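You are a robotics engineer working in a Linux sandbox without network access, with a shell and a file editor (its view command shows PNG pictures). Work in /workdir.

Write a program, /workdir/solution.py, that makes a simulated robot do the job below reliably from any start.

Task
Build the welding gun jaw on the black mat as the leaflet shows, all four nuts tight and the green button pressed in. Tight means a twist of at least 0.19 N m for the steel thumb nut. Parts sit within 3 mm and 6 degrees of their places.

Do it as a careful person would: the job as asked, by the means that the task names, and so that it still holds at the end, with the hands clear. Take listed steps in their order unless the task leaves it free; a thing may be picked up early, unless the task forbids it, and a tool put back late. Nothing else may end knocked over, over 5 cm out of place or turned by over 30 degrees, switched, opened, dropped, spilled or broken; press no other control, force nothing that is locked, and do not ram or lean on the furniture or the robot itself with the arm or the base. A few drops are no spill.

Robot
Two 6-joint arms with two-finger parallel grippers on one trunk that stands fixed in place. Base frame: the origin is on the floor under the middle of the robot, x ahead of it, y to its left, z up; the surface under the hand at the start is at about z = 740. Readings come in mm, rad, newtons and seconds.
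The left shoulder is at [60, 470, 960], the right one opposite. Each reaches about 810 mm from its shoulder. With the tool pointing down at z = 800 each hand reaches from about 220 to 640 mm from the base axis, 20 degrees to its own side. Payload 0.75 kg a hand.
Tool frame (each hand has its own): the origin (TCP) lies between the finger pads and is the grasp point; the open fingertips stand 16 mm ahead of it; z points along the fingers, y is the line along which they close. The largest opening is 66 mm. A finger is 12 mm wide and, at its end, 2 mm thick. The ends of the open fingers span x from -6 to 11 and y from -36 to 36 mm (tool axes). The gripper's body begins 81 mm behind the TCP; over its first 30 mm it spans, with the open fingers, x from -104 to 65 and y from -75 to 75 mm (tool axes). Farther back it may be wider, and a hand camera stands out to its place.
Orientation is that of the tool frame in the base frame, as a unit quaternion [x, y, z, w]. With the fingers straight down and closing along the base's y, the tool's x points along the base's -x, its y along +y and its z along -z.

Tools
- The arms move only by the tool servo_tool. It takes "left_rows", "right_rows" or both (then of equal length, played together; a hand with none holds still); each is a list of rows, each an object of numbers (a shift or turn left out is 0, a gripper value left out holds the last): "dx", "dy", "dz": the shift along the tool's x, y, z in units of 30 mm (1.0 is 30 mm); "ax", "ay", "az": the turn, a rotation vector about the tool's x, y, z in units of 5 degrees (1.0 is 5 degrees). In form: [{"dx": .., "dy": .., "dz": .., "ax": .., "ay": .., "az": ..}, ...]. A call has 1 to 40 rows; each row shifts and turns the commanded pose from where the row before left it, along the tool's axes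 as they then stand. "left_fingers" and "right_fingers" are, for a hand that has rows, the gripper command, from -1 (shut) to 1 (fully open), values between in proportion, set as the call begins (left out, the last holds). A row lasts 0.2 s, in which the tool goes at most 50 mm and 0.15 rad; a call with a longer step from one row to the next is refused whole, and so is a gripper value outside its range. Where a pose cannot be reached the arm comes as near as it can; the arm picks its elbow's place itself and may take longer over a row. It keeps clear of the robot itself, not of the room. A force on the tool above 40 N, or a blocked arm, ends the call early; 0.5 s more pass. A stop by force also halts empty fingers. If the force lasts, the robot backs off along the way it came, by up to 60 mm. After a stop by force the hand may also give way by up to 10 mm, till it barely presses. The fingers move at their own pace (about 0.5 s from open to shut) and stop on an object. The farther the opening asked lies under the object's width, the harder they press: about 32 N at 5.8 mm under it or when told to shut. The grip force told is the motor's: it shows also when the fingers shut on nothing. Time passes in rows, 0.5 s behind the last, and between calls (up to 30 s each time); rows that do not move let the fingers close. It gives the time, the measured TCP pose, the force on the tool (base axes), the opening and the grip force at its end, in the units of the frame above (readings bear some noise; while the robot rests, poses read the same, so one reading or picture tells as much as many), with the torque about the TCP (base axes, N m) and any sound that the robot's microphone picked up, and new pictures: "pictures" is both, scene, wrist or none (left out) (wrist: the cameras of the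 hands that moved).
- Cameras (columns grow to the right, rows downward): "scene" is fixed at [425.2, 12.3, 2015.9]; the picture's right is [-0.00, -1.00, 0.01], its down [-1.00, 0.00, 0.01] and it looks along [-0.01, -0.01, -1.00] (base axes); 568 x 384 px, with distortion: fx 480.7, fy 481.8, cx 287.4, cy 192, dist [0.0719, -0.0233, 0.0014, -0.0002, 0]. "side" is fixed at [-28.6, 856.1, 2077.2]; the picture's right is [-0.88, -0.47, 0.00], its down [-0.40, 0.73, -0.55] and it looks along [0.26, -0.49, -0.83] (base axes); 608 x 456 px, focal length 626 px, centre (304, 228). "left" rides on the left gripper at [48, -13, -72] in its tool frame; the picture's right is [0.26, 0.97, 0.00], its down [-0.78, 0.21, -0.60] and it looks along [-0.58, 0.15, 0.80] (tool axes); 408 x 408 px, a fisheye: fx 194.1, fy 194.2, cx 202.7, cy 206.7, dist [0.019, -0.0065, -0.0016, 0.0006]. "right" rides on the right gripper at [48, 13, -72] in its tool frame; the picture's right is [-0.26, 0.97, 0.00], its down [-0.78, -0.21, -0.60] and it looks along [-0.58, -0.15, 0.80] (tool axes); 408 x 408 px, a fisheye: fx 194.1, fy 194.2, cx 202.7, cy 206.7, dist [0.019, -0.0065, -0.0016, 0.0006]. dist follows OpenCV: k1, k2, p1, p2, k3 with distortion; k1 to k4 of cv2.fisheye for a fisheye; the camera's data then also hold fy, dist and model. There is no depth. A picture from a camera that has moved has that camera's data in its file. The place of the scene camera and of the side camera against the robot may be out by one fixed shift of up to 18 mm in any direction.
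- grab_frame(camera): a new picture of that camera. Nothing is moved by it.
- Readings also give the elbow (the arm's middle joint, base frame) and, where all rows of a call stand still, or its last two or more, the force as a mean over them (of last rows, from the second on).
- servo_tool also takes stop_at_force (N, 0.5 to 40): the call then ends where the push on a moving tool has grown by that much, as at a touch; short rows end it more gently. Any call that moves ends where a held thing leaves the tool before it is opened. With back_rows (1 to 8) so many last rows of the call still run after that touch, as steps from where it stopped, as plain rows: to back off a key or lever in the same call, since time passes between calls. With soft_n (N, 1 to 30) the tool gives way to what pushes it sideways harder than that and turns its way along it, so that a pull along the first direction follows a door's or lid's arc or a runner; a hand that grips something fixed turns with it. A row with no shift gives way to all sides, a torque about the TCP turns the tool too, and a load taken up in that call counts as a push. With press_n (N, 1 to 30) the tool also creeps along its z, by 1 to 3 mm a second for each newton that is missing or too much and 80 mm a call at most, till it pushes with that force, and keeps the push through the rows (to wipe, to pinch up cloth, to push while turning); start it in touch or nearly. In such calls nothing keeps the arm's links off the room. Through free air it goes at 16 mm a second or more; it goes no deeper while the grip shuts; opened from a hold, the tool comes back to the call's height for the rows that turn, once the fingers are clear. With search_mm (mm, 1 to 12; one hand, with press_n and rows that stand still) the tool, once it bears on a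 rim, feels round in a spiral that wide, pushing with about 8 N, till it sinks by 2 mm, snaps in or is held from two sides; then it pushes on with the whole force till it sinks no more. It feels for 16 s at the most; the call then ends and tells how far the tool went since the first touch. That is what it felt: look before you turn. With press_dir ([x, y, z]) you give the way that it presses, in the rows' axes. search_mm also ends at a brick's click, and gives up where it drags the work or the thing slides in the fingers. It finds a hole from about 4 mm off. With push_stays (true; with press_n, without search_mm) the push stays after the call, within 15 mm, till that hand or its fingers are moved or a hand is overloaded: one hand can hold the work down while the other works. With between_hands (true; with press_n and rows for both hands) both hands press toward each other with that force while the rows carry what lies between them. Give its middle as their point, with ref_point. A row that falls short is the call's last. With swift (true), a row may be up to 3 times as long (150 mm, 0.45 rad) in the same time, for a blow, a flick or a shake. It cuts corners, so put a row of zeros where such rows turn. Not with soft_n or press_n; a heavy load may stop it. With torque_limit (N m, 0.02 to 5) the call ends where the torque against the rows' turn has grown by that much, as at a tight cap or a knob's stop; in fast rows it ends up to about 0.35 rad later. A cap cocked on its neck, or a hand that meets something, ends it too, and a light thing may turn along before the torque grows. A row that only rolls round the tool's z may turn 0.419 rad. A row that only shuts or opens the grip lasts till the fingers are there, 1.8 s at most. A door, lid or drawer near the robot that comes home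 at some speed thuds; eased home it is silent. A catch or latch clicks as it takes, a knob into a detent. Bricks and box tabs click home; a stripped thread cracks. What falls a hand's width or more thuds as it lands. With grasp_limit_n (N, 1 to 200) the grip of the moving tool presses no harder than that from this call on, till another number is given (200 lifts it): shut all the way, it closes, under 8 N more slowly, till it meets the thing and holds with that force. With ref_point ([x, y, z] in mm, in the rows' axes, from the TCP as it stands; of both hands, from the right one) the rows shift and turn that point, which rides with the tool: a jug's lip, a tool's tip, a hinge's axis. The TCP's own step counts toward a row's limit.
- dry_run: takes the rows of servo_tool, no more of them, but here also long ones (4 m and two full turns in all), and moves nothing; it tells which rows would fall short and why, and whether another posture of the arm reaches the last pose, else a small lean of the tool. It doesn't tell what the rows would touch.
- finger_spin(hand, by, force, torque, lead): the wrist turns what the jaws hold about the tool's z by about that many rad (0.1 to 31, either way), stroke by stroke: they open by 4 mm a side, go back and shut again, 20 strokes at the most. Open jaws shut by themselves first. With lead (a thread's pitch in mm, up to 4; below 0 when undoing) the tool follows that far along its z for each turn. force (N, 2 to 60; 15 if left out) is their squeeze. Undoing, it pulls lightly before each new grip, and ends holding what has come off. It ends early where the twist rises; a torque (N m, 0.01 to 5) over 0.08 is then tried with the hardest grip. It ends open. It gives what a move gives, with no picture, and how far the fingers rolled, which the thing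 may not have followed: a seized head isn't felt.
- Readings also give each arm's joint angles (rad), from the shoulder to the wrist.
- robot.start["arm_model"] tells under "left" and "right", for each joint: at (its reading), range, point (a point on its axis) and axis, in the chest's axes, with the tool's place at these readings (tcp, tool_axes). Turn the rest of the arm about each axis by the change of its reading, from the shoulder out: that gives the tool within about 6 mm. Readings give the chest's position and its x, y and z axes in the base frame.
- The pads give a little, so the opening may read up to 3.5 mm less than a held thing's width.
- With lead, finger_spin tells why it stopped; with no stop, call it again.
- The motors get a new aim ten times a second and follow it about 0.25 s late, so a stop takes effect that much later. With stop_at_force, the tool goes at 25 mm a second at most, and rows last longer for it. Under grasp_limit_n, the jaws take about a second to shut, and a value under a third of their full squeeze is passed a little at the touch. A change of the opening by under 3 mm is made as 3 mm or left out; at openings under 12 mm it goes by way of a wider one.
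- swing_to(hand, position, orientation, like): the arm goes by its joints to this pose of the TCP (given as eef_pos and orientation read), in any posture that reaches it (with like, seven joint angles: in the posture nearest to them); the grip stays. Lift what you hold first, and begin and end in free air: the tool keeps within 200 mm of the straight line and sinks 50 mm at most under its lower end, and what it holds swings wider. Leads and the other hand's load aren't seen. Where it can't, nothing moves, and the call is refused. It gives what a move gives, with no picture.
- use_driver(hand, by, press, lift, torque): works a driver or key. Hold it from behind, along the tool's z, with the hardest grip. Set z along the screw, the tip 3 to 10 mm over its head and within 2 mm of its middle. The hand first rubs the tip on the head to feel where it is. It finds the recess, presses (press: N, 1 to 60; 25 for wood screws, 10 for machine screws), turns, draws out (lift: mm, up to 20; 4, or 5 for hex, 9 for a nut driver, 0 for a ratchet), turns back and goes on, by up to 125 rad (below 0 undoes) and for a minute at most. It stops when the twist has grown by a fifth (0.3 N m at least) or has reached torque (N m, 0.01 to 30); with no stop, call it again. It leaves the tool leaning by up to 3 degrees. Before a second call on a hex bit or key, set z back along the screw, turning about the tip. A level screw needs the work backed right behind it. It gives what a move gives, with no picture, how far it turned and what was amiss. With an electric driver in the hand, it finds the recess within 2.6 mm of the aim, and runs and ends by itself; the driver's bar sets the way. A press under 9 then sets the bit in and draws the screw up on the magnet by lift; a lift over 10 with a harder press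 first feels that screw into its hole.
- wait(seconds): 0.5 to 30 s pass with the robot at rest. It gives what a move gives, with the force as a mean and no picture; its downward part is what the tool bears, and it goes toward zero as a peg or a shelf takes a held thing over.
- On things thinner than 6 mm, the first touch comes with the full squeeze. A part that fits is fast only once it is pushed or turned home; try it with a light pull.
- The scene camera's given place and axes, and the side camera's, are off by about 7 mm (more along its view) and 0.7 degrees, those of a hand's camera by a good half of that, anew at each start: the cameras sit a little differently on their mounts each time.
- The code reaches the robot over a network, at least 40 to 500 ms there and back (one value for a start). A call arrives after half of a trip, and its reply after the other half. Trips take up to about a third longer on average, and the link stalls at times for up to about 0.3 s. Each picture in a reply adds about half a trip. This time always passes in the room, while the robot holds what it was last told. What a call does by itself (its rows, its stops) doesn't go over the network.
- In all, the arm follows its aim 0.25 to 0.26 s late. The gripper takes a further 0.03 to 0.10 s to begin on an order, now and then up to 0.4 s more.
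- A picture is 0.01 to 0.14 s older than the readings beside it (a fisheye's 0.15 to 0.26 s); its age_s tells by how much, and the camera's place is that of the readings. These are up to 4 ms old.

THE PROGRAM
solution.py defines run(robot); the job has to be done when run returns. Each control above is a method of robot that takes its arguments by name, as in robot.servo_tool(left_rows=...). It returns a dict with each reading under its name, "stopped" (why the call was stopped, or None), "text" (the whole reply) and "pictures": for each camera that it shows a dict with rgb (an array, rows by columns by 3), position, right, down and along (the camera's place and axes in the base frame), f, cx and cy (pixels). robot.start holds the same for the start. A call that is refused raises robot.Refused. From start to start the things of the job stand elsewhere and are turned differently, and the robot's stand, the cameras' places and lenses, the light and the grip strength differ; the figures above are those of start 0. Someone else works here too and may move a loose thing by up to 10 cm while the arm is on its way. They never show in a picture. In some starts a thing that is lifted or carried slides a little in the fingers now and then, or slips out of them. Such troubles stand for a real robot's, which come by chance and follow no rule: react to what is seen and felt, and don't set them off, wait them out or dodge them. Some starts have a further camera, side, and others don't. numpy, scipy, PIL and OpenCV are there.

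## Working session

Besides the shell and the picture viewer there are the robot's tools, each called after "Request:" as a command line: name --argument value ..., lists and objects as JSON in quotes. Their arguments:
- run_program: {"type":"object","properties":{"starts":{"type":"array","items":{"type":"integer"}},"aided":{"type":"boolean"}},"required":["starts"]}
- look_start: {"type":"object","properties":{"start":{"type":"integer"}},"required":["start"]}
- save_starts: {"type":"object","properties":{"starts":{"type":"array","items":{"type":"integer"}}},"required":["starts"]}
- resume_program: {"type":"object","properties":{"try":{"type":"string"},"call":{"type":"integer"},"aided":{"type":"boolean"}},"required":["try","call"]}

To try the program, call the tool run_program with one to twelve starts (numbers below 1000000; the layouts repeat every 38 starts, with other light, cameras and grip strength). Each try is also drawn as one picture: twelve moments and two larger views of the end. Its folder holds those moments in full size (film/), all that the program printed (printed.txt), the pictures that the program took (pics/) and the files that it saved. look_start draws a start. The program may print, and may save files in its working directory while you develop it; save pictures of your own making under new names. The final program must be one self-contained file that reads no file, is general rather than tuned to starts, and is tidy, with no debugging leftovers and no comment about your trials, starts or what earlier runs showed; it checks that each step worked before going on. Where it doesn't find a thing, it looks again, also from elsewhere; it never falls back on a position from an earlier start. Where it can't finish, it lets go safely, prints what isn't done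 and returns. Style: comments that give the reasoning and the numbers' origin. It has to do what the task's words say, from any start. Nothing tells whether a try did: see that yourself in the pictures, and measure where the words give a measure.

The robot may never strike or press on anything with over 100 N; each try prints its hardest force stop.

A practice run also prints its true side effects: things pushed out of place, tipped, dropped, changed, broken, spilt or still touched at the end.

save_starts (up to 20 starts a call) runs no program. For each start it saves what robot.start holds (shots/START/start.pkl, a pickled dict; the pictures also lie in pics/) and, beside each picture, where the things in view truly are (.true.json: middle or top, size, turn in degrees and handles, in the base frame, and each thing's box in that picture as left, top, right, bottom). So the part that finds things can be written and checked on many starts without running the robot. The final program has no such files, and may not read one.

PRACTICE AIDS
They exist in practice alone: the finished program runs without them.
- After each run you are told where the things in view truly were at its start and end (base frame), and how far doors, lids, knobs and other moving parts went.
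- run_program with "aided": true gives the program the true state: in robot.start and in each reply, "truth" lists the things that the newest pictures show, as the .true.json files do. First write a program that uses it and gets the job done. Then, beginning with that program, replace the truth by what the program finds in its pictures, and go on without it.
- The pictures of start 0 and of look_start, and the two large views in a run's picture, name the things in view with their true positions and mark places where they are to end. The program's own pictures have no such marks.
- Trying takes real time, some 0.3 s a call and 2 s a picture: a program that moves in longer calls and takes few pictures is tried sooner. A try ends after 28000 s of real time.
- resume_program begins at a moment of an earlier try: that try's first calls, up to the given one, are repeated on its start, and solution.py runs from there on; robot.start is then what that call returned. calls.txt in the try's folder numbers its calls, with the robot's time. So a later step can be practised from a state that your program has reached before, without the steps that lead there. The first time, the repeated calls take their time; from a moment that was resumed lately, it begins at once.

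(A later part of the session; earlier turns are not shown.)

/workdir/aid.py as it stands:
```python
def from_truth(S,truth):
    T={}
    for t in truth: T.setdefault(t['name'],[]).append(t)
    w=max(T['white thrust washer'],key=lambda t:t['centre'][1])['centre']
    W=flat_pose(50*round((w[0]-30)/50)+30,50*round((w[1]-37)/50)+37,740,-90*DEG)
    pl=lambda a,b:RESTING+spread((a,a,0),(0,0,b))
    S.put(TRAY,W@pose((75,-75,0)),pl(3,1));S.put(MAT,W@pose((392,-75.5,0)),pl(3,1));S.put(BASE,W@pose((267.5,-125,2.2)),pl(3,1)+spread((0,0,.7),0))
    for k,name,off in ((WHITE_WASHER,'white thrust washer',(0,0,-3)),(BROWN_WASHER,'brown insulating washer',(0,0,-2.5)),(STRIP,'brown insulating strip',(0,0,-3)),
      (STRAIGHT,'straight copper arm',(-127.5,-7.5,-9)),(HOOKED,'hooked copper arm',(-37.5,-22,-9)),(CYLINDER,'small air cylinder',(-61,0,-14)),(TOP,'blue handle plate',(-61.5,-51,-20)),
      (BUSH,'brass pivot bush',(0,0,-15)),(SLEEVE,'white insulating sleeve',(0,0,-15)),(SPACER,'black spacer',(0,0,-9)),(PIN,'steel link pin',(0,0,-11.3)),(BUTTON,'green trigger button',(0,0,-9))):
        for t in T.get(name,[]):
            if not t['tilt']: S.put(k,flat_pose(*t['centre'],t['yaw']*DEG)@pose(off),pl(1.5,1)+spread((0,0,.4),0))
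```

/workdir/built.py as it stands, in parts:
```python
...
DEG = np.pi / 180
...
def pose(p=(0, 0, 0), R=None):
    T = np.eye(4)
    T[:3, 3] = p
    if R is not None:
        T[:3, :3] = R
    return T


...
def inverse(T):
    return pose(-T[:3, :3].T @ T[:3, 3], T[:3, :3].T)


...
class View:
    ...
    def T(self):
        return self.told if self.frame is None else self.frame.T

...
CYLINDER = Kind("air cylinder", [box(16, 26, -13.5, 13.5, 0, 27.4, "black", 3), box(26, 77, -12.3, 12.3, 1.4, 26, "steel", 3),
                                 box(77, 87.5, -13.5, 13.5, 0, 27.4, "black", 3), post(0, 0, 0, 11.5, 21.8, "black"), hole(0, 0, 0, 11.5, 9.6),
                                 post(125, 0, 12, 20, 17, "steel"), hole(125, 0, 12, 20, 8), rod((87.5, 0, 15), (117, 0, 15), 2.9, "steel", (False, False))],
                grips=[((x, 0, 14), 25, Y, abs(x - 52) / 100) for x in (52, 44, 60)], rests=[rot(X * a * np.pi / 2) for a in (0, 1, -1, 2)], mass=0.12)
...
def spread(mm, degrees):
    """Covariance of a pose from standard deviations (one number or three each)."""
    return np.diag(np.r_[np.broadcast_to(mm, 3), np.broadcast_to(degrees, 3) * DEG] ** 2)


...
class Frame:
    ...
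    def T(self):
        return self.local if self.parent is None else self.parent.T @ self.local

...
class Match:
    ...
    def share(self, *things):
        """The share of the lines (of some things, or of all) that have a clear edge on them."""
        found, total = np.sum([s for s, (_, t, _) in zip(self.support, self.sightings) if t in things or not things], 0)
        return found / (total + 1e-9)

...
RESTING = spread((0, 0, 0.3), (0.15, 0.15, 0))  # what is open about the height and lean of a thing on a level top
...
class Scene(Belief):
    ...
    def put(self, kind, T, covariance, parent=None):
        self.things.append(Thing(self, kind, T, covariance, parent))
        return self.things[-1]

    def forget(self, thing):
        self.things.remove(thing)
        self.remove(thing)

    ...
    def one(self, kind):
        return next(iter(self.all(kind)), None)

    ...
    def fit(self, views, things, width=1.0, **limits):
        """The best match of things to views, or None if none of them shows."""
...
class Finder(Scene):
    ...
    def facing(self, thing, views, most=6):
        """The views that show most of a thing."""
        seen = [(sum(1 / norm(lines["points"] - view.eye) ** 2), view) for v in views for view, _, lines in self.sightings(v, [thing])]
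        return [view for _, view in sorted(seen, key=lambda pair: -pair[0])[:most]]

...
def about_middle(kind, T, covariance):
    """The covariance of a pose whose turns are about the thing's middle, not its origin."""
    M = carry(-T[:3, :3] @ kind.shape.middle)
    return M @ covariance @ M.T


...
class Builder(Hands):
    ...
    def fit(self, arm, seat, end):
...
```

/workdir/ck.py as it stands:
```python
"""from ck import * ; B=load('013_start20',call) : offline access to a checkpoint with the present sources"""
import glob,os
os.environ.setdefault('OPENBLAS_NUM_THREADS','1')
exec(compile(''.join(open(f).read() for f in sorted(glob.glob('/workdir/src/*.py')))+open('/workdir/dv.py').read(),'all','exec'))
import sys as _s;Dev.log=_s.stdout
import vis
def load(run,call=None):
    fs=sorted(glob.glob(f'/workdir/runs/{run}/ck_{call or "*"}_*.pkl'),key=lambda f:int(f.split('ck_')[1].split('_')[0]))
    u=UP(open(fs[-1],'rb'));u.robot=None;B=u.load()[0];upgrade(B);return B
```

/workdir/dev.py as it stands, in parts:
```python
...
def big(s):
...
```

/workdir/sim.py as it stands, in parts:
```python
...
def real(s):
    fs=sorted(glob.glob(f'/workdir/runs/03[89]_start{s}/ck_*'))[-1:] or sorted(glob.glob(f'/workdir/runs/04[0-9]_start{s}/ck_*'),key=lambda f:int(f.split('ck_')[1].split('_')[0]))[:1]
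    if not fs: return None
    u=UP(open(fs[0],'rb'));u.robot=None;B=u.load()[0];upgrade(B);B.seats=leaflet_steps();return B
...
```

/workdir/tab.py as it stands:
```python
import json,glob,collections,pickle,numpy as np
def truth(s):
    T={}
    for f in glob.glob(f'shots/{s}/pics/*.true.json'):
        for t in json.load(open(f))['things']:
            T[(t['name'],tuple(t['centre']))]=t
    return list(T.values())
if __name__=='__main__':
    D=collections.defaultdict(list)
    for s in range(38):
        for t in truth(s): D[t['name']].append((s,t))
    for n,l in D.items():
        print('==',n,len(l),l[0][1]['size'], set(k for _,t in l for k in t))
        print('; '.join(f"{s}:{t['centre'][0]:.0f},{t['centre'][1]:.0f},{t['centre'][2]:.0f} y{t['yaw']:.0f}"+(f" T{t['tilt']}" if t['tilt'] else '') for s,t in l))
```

```bash
cd /workdir && python3 - <<'E'
from sim import *
for s in (31,5):
  print([ (t['centre'],t['yaw'],t['tilt']) for t in tab.truth(s) if 'cyl' in t['name']])
  B=real(s);t=B.scene.one(CYLINDER);print(t.T.round(2),t.middle)
print([s for s in range(38) if not any('cyl' in t['name'] for t in tab.truth(s))])
E
ls runs/03[89]_start31 runs/03[89]_start31/pics | head -60; cat t20.py | head -40
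```

```text
[([481.0, -427.0, 754.0], -89.0, 0)]
[[   0.01    0.      1.    469.02]
 [  -1.     -0.      0.01 -364.79]
 [   0.     -1.      0.    753.75]
 [   0.      0.      0.      1.  ]] [ 483.04 -426.05  753.85]
[([314.0, -239.0, 754.0], -179.0, 90)]
[[  -1.      0.     -0.01  376.  ]
 [  -0.01    0.      1.   -249.22]
 [   0.      1.     -0.    753.39]
 [   0.      0.      0.      1.  ]] [ 314.53 -236.13  753.37]
[]
runs/038_start31:
calls.txt
ck_38_156.6.pkl
film
film.png
log.txt
moves.pkl
o000.jpg
o001.jpg
o002.jpg
o003.jpg
o004.jpg
o005.jpg
o006.jpg
o007.jpg
o008.jpg
o009.jpg
pics
printed.txt
solution.py
survey.pkl

runs/038_start31/pics:
000_left.json
000_left.png
000_right.json
000_right.png
000_scene.json
000_scene.png
000_side.json
000_side.png
003_left.json
003_left.png
005_left.json
005_left.png
006_left.json
006_left.png
008_left.json
008_left.png
009_left.json
009_left.png
011_left.json
011_left.png
012_left.json
012_left.png
014_left.json
014_left.png
015_left.json
015_left.png
017_left.json
017_left.png
018_left.json
018_left.png
020_left.json
020_left.png
021_left.json
021_left.png
023_left.json
023_left.png
024_left.json
from dev import *
import tab
OFF={STRIP:('brown insulating strip',(0,0,3)),STRAIGHT:('straight copper arm',(127.5,7.5,9)),HOOKED:('hooked copper arm',(37.5,22,9)),CYLINDER:('small air cylinder',(61,0,14)),TOP:('blue handle plate',(61.5,51,20))}
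NAME={WHITE_WASHER:'white thrust washer',BROWN_WASHER:'brown insulating washer',BUSH:'brass pivot bush',SLEEVE:'white insulating sleeve',SPACER:'black spacer',PIN:'steel link pin',BUTTON:'green trigger button'}
for s in map(int,sys.argv[1:]):
    t=time.time();S,arms,d=big(s);T=tab.truth(s);out=[];t1=time.time()
    S.find_small(Relief(S.views))
    for th in S.things:
        tilt=angle_between(th.T[:3,2],Z)/DEG
        if th.kind in OFF:
            n,o=OFF[th.kind];p=apply(th.T,o);tr=min((x for x in T if x['name']==n),key=lambda x:norm(x['centre']-p))
            if th.share<.78 or norm(p-tr['centre'])>8 or tilt>1.5: out.append(f"{th.kind.name[:5]} {th.share:.2f} e{norm(p-tr['centre']):.0f} t{tilt:.0f}")
        if th.kind in NAME:
            e=min([norm(x['centre']-th.middle) for x in T if x['name']==NAME[th.kind]]+[999])
            if e>9 or th.merit<22 or th.share<.55 or tilt>8: out.append(f"{'WRONG ' if e>9 else ''}{th.kind.name.split()[1]} m{th.merit:.0f} {th.share:.2f} e{e:.0f} t{tilt:.0f}")
        if th.kind is NUT: out.append(f"N m{th.merit:.0f} {th.share:.2f} z{th.middle[2]-740:.0f} t{tilt:.0f}")
    l=S.one(LEAFLET) or S.one(TRAY);r=S.one(RACK)
    print(s,f'{t1-t:.0f}+{time.time()-t1:.0f}s leaf {l.share:.2f}',(l.T[:2,3]-S.one(MAT).middle[:2]).round(),'rack',r and round(float(r.share),2),'LACK',[k.name for k in S.lacking(SMALL)],'\n    ',' | '.join(out),flush=True)
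    ims=[]
    for th in S.all(*SMALL):
        if th.kind in(WHITE_WASHER,BROWN_WASHER): continue
        for v in (S.facing(th,S.views,2)*2)[:2]:
            c=v.pixels(th.middle);im=draw(v,S,[th],s=3);ims.append(cv2.getRectSubPix(im,(90,90),tuple(map(float,c*3+1))))
    vis.save(f's{s}',vis.mont(ims,20))
```

```bash
cd /workdir && cat dev.py | head -50; grep -n "class Match" -A75 src/d_belief.py; sed -n 1,122p src/f_eyes.py
```

```text
import glob,pickle,json,sys,time,os
os.environ.setdefault('OPENBLAS_NUM_THREADS','1')
def _load():
    src=''.join(open(f).read() for f in sorted(glob.glob('/workdir/src/*.py')))
    if not os.path.exists('/workdir/built.py') or open('/workdir/built.py').read()!=src: open('/workdir/built.py','w').write(src)
_load()
from built import *
import vis
np.set_printoptions(precision=2,suppress=True,linewidth=170)
def draw(v,S,things=None,s=2,col=(255,0,255),im=None):
    if im is None: im=cv2.resize(v.rgb,None,fx=s,fy=s,interpolation=cv2.INTER_CUBIC)
    for _,t,L in S.sightings(v,S.things if things is None else things,farthest=700,least=1):
        for p in v.pixels(L['points']):
            cv2.circle(im,tuple(np.round(((p+.5)*s-.5)*4).astype(int)),2,col,-1,cv2.LINE_AA,2)
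    return im
def rect(v,T,x0,x1,y0,y1,z=0,res=0.25,grid=10):
    a,b=np.meshgrid(np.arange(x0,x1,res),np.arange(y1,y0,-res))
    P=apply(T,np.stack([a,b,a*0+z],-1));m=v.pixels(P).astype(np.float32)
    im=cv2.remap(v.rgb,m,None,cv2.INTER_CUBIC)
    if grid:
        for x in range(int(np.ceil(x0/grid))*grid,int(x1),grid):
            for y in range(int(np.ceil(y0/grid))*grid,int(y1),grid):
                cv2.circle(im,(int(round((x-x0)/res)),int(round((y1-y)/res))),2 if x or y else 4,(0,255,0) if x%(5*grid) or y%(5*grid) else (255,0,0),-1)
    return im
class Fake:
    def __init__(s,n): s.start=pickle.load(open(f'/workdir/shots/{n}/start.pkl','rb')) if isinstance(n,int) else n
def survey_data(s):
    return pickle.load(open(sorted(glob.glob(f'/workdir/runs/*_start{s}/survey.pkl'))[0],'rb'))
def replay(s):
    d=survey_data(s);S=Scene();F=Fake(d['start']);arms={h:Arm(F,S,h) for h in('left','right')}
    for side,r in d['log']:
        arms[side].read(r);S.take(arms[side],r['pictures'][side])
    return S,arms,d
def big(s):
    d=survey_data(s);S=Finder();F=Fake(d['start']);arms={h:Arm(F,S,h) for h in('left','right')}
    for side,r in d['log']:
        arms[side].read(r);S.take(arms[side],r['pictures'][side])
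    for a in arms.values():
        vs=[v for v in S.views if v.arm is a];a.wood=wood_colour(vs);S.calibrate(vs[:2])
    assert S.find_furniture()
    for k in S.lacking((MAT,TRAY,STRAIGHT,HOOKED,TOP,STRIP,CYLINDER,RACK,LEAFLET)): print('   MISSING',k.name)
    return S,arms,d
135:class Match:
136-    """Fits the lines of some things to the edges in some pictures; keep() then teaches the filter.
137-
138-    sightings: (view, thing, lines) triples. The unknowns are the shift and turn of each thing
139-    against each view, with the covariance that the filter gives them.
140-    """
141-    FLOOR = spread(0.12, 0.12)  # what lens and model errors leave open, however many edges agree
142-
143-    def __init__(self, belief, sightings):
144-        self.belief, self.sightings = belief, sightings
145-        self.A = np.vstack([thing.slopes_against(view.frame) for view, thing, _ in sightings])
146-        self.C = self.A @ belief.P @ self.A.T
147-        self.steps = np.zeros(len(self.A))
148-        self.lay()
149-
150-    def lay(self):
151-        """Projects the lines as the present steps have them."""
152-        self.laid = []
153-        for (view, thing, lines), step in zip(self.sightings, self.steps.reshape(-1, 6)):
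154-            R, origin = rot(step[3:]), thing.T[:3, 3]
155-            arms = (lines["points"] - origin) @ R.T
156-            at, normals, g = view.across(origin + step[:3] + arms, lines["tangents"] @ R.T)
157-            # Points closer than 3 px see the same pixels; inner edges are fainter than outlines.
158-            weights = np.minimum(1, norm(g)) * np.where(lines["outline"], 1, 0.7)
159-            self.laid.append((view, at, normals, np.c_[g, np.cross(arms, g)], weights))
160-
161-    def search(self, width=1.0):
162-        """Random search through all that the covariance allows, narrowing round the best draws."""
163-        values, vectors = np.linalg.eigh(self.C * width ** 2)
164-        L = vectors * np.sqrt(np.maximum(values, 0))
165-        G = np.vstack([J @ L[6 * k:6 * k + 6] for k, (*_, J, _) in enumerate(self.laid)])
166-        _, sizes, basis = np.linalg.svd(G / np.sqrt(len(G)), full_matrices=False)
167-        basis = basis[sizes > 0.25][:12]
168-        if not len(basis) or norm(sizes) < 0.7:
169-            return
170-        G, reach = G @ basis.T, int(np.clip(3 * norm(sizes) + 3, 6, 36))
171-        pick = self.belief.random.permutation(len(G))[:500]
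172-        offsets, clarity, weights = (np.concatenate(c)[pick] for c in zip(*(
173-            (*view.edges_near(at, normals, reach, 7), w) for view, at, normals, _, w in self.laid)))
174-        G, grid = G[pick].astype(np.float32), np.arange(-2 * reach, 2 * reach + 1, dtype=np.float32) / 2
175-        elite = np.zeros((1, len(basis)))
176-        blurs = np.geomspace(np.clip(norm(sizes) / 3, 1, 3), 0.8, 5)
177-        for blur, count, jitter in zip(blurs, (2500, 900, 700, 500, 400), (1, 0.3, 0.15, 0.08, 0.04)):
178-            merit = (clarity[..., None] * np.exp(-0.5 * ((offsets[..., None] - grid) / blur) ** 2)).max(1)
179-            merit = (merit - merit.mean(1, keepdims=True)) * weights[:, None]
180-            draws = elite[np.arange(count) % len(elite)] + self.belief.random.normal(size=(count, len(basis))) * np.minimum(
181-                1, jitter * sizes[0] / sizes[:len(basis)]) ** 0.5 * jitter ** 0.5
182-            draws[:len(elite)] = elite
183-            cells = np.clip(np.rint(2 * draws.astype(np.float32) @ G.T).astype(np.int32) + 2 * reach, 0, 4 * reach)
184-            scores = merit[np.arange(len(G)), cells].sum(1) - 0.6 * (draws ** 2).sum(1)
185-            elite = draws[np.argsort(-scores)[:int(4 + 16 * jitter)]]
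186-        self.steps = L @ basis.T @ elite[0]
187-        self.lay()
188-
189-    def refine(self, blurs=(1.6, 1.2, 0.8, 0.6)):
190-        """Gauss-Newton steps on the nearest clear edges, those far off counting less and less."""
191-        size = len(self.C)
192-        for blur in blurs:
193-            self.H, self.b, self.support = np.zeros((size, size)), np.zeros(size), []
194-            for k, (view, at, normals, J, weights) in enumerate(self.laid):
195-                offsets, clarity = view.edges_near(at, normals, 4, 3)
196-                best = (clarity * np.exp(-0.125 * (offsets / blur) ** 2)).argmax(1)[:, None]
197-                miss, clarity = (np.take_along_axis(a, best, 1)[:, 0] for a in (offsets, clarity))
198-                w = weights * clarity / (1 + (miss / blur) ** 2) ** 2 / 0.6 ** 2
199-                cell = slice(6 * k, 6 * k + 6)
200-                H, b = J.T @ (J * w[:, None]), J.T @ (w * (miss + J @ self.steps[cell]))
201-                soften = np.linalg.inv(np.eye(6) + H @ self.FLOOR)
202-                self.H[cell, cell], self.b[cell] = soften @ H, soften @ b
203-                self.support.append((weights @ (clarity * (abs(miss) < 1.2)), weights.sum()))
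204-            self.pull = np.linalg.solve(np.eye(size) + self.H @ self.C, self.b)
205-            self.steps = self.C @ self.pull
206-            self.lay()
207-        return self
208-
209-    def share(self, *things):
210-        """The share of the lines (of some things, or of all) that have a clear edge on them."""


# ----------------------------------------------------------------------------------------------
# Following known things in the hand cameras' pictures
# ----------------------------------------------------------------------------------------------
RESTING = spread((0, 0, 0.3), (0.15, 0.15, 0))  # what is open about the height and lean of a thing on a level top
FINGER_KINDS = {side: Kind("finger", shape.pieces) for side, shape in FINGERS.items()}


class Scene(Belief):
    def __init__(self):
        super().__init__()
        self.things, self.views = [], []

    def put(self, kind, T, covariance, parent=None):
        self.things.append(Thing(self, kind, T, covariance, parent))
        return self.things[-1]

    def forget(self, thing):
        self.things.remove(thing)
        self.remove(thing)

    def all(self, *kinds):
        return [thing for thing in self.things if thing.kind in kinds]

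    def one(self, kind):
        return next(iter(self.all(kind)), None)

    def take(self, arm, picture):
        """Makes a view of a picture from this arm's camera at its present pose."""
        view = View(picture)
        view.arm, view.q, view.width, view.frame = arm, arm.q, arm.width, self.snapshot(arm.camera)
        self.screen(view)
        self.views.append(view)
        return view

    def screen(self, view):
        back = inverse(view.arm.camera.local)
        view.screens = [(shape, back @ T, 0.8) for shape, T in view.arm.pieces(view.width)[:3]]

    def drop_views(self):
        """Pictures hold only until something is moved."""
        while self.views:
            self.remove(self.views.pop().frame)

    def sightings(self, view, things, farthest=430, least=6):
        """(view, thing, lines) for those of things that show enough in a view."""
        things = [t for t in things if norm(t.middle - view.eye) < farthest + t.shape.radius]
        tables = [view.lines_of(t.shape, t.T) for t in things]
        tables = [some(lines, norm(lines["points"] - view.eye) < farthest) for lines in tables]
        if not tables:
            return []
        others = [(t.shape, t.T) for t in self.things if t.kind is not MAT]
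        seen = view.sees(np.vstack([lines["points"] for lines in tables]), others)
        parts = np.split(seen, np.cumsum([len(lines["points"]) for lines in tables])[:-1])
        return [(view, t, some(lines, ok)) for t, lines, ok in zip(things, tables, parts) if ok.sum() >= least]

    def fit(self, views, things, width=1.0, **limits):
        """The best match of things to views, or None if none of them shows."""
        sightings = [s for view in views for s in self.sightings(view, [t for t in things if t not in view.used], **limits)]
        if not sightings:
            return None
        match = Match(self, sightings)
        match.search(width)
        return match.refine()

    def calibrate(self, views):
        """Finds a camera's true place on its hand from the fingers' outlines in its pictures."""
        arm = views[0].arm
        for attempt in range(3):
            fingers, sightings = [], []
            for view in views:
                view.screens = []
                pair = [Thing(self, FINGER_KINDS[s], inverse(arm.camera.local) @ pose((0, s * view.width / 2, 0)), np.zeros((6, 6)), view.frame)
                        for s in (1, -1)]
                for finger in pair:
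                    # The finger is exactly known on the tool, so against the camera it has the mount's error.
                    against = arm.tool.slopes_against(arm.camera)
                    lever = arm.tool.T[:3, :3] @ (arm.camera.local @ finger.local)[:3, 3]
                    self.replace(finger, both(arm.camera.T[:3, :3].T) @ carry(lever) @ against)
                    lines = view.lines_of(finger.shape, finger.T)
                    axes = (view.T @ inverse(arm.camera.local))[:3, :3]
                    outward, height = lines["outward"] @ axes, apply(inverse(finger.T), lines["points"])[:, 2]
                    # Only the blade's and the knuckle's outlines stand against the bench.
                    clear = lines["outline"] & ((lines["piece"] == 0) & (height > -30) | (lines["piece"] == 1) & (outward[:, [0, 2]] > 0).all(1))
                    clear[clear] = view.sees(lines["points"][clear], [(f.shape, f.T) for f in pair])
                    sightings.append((view, finger, some(lines, clear)))
                fingers += pair
            match = Match(self, sightings)
            match.search(1.0 + 0.2 * attempt)
            good = match.refine((2.5, 2, 1.5, 1, 0.8, 0.6)).share() > 0.62
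            if good:
                match.keep()
                arm.camera.prior = self.P[arm.camera.slot, arm.camera.slot].copy()
            for finger in fingers:
                self.remove(finger)
            for view in views:
                self.screen(view)
                view.used -= set(fingers)
            if good:
                return match.share()
        return 0

    def steady(self, view, leave_out=()):
        """Corrects a view's pose (and with it the arm's) by the things that are known for sure."""
        things = [t for t in self.things if t.sure and t not in leave_out]
        for width in (1.0, 1.6):
            match = self.fit([view], things, width)
            if match is None:
                return False
            # A thing that has been moved, or is mostly hidden by something unknown, has to stay out of it.
            agreeing = [s for s in match.sightings if match.share(s[1]) > 0.35]
            if match.share() > 0.4 and agreeing:
                if len(agreeing) < len(match.sightings):
                    steps = [step for step, s in zip(match.steps.reshape(-1, 6), match.sightings) if match.share(s[1]) > 0.35]
                    match = Match(self, agreeing)
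                    match.steps = np.concatenate(steps)
                    match.lay()
                    match.refine((0.8, 0.6))
                match.keep()
                return match
        return False
```

```bash
cd /workdir && cat > t48.py <<'E'
from dev import *
for s in map(int,sys.argv[1:]):
    S,arms,d=big(s);t=S.one(CYLINDER);T0=t.T;S.forget(t);out=[]
    for n in (2,4):
      row=[]
      for R in CYLINDER.rests:
        axis=pose((0,0,13.7));T=T0@axis@pose(R=R)@inverse(axis)
        th=S.put(CYLINDER,T,about_middle(CYLINDER,T,RESTING+spread((2,2,.3),(0,0,2))))
        m=S.fit(S.facing(th,S.views,n),[th]);S.forget(th);row.append(f"{round(np.arccos(np.clip(T[2,2],-1,1))/DEG)}:{m.share():.2f}/{sum(a for a,b in m.support):.0f}")
      out.append(' '.join(row))
    print(s,' || '.join(out),flush=True)
E
(python3 t48.py 31 0 2 7 9 12 > o1.txt 2>&1 & python3 t48.py 5 14 16 20 23 29 > o2.txt 2>&1; wait); cat o1.txt o2.txt
```

```text
31 90:0.72/202 0:0.87/262 180:0.70/216 90:0.65/192 || 90:0.69/373 0:0.87/529 180:0.70/425 90:0.68/391
0 0:0.91/362 90:0.72/275 90:0.71/281 180:0.78/318 || 0:0.89/704 90:0.73/552 90:0.75/581 180:0.74/608
2 0:0.88/394 90:0.73/334 90:0.70/329 180:0.77/365 || 0:0.87/572 90:0.69/458 90:0.71/467 180:0.73/487
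7 0:0.87/383 90:0.72/318 90:0.69/304 180:0.73/336 || 0:0.86/566 90:0.70/466 90:0.70/462 180:0.70/476
9 0:0.82/362 90:0.66/291 90:0.66/288 180:0.67/303 || 0:0.84/662 90:0.67/523 90:0.68/526 180:0.66/535
12 0:0.86/363 90:0.69/292 90:0.70/302 180:0.73/318 || 0:0.86/655 90:0.67/513 90:0.72/560 180:0.70/550
5 90:0.84/377 180:0.63/286 0:0.65/288 90:0.66/294 || 90:0.86/698 180:0.71/574 0:0.73/592 90:0.66/530
14 0:0.88/333 90:0.74/271 90:0.74/256 180:0.77/296 || 0:0.87/591 90:0.71/486 90:0.68/449 180:0.70/487
16 0:0.87/404 90:0.72/345 90:0.69/322 180:0.71/340 || 0:0.89/704 90:0.76/610 90:0.72/572 180:0.74/586
20 0:0.89/369 90:0.74/304 90:0.70/299 180:0.77/338 || 0:0.88/724 90:0.72/598 90:0.71/602 180:0.73/625
23 0:0.86/406 90:0.68/327 90:0.72/344 180:0.74/364 || 0:0.86/605 90:0.67/477 90:0.70/488 180:0.71/504
29 0:0.86/386 90:0.68/300 90:0.70/312 180:0.71/315 || 0:0.85/592 90:0.65/449 90:0.71/485 180:0.69/480
```

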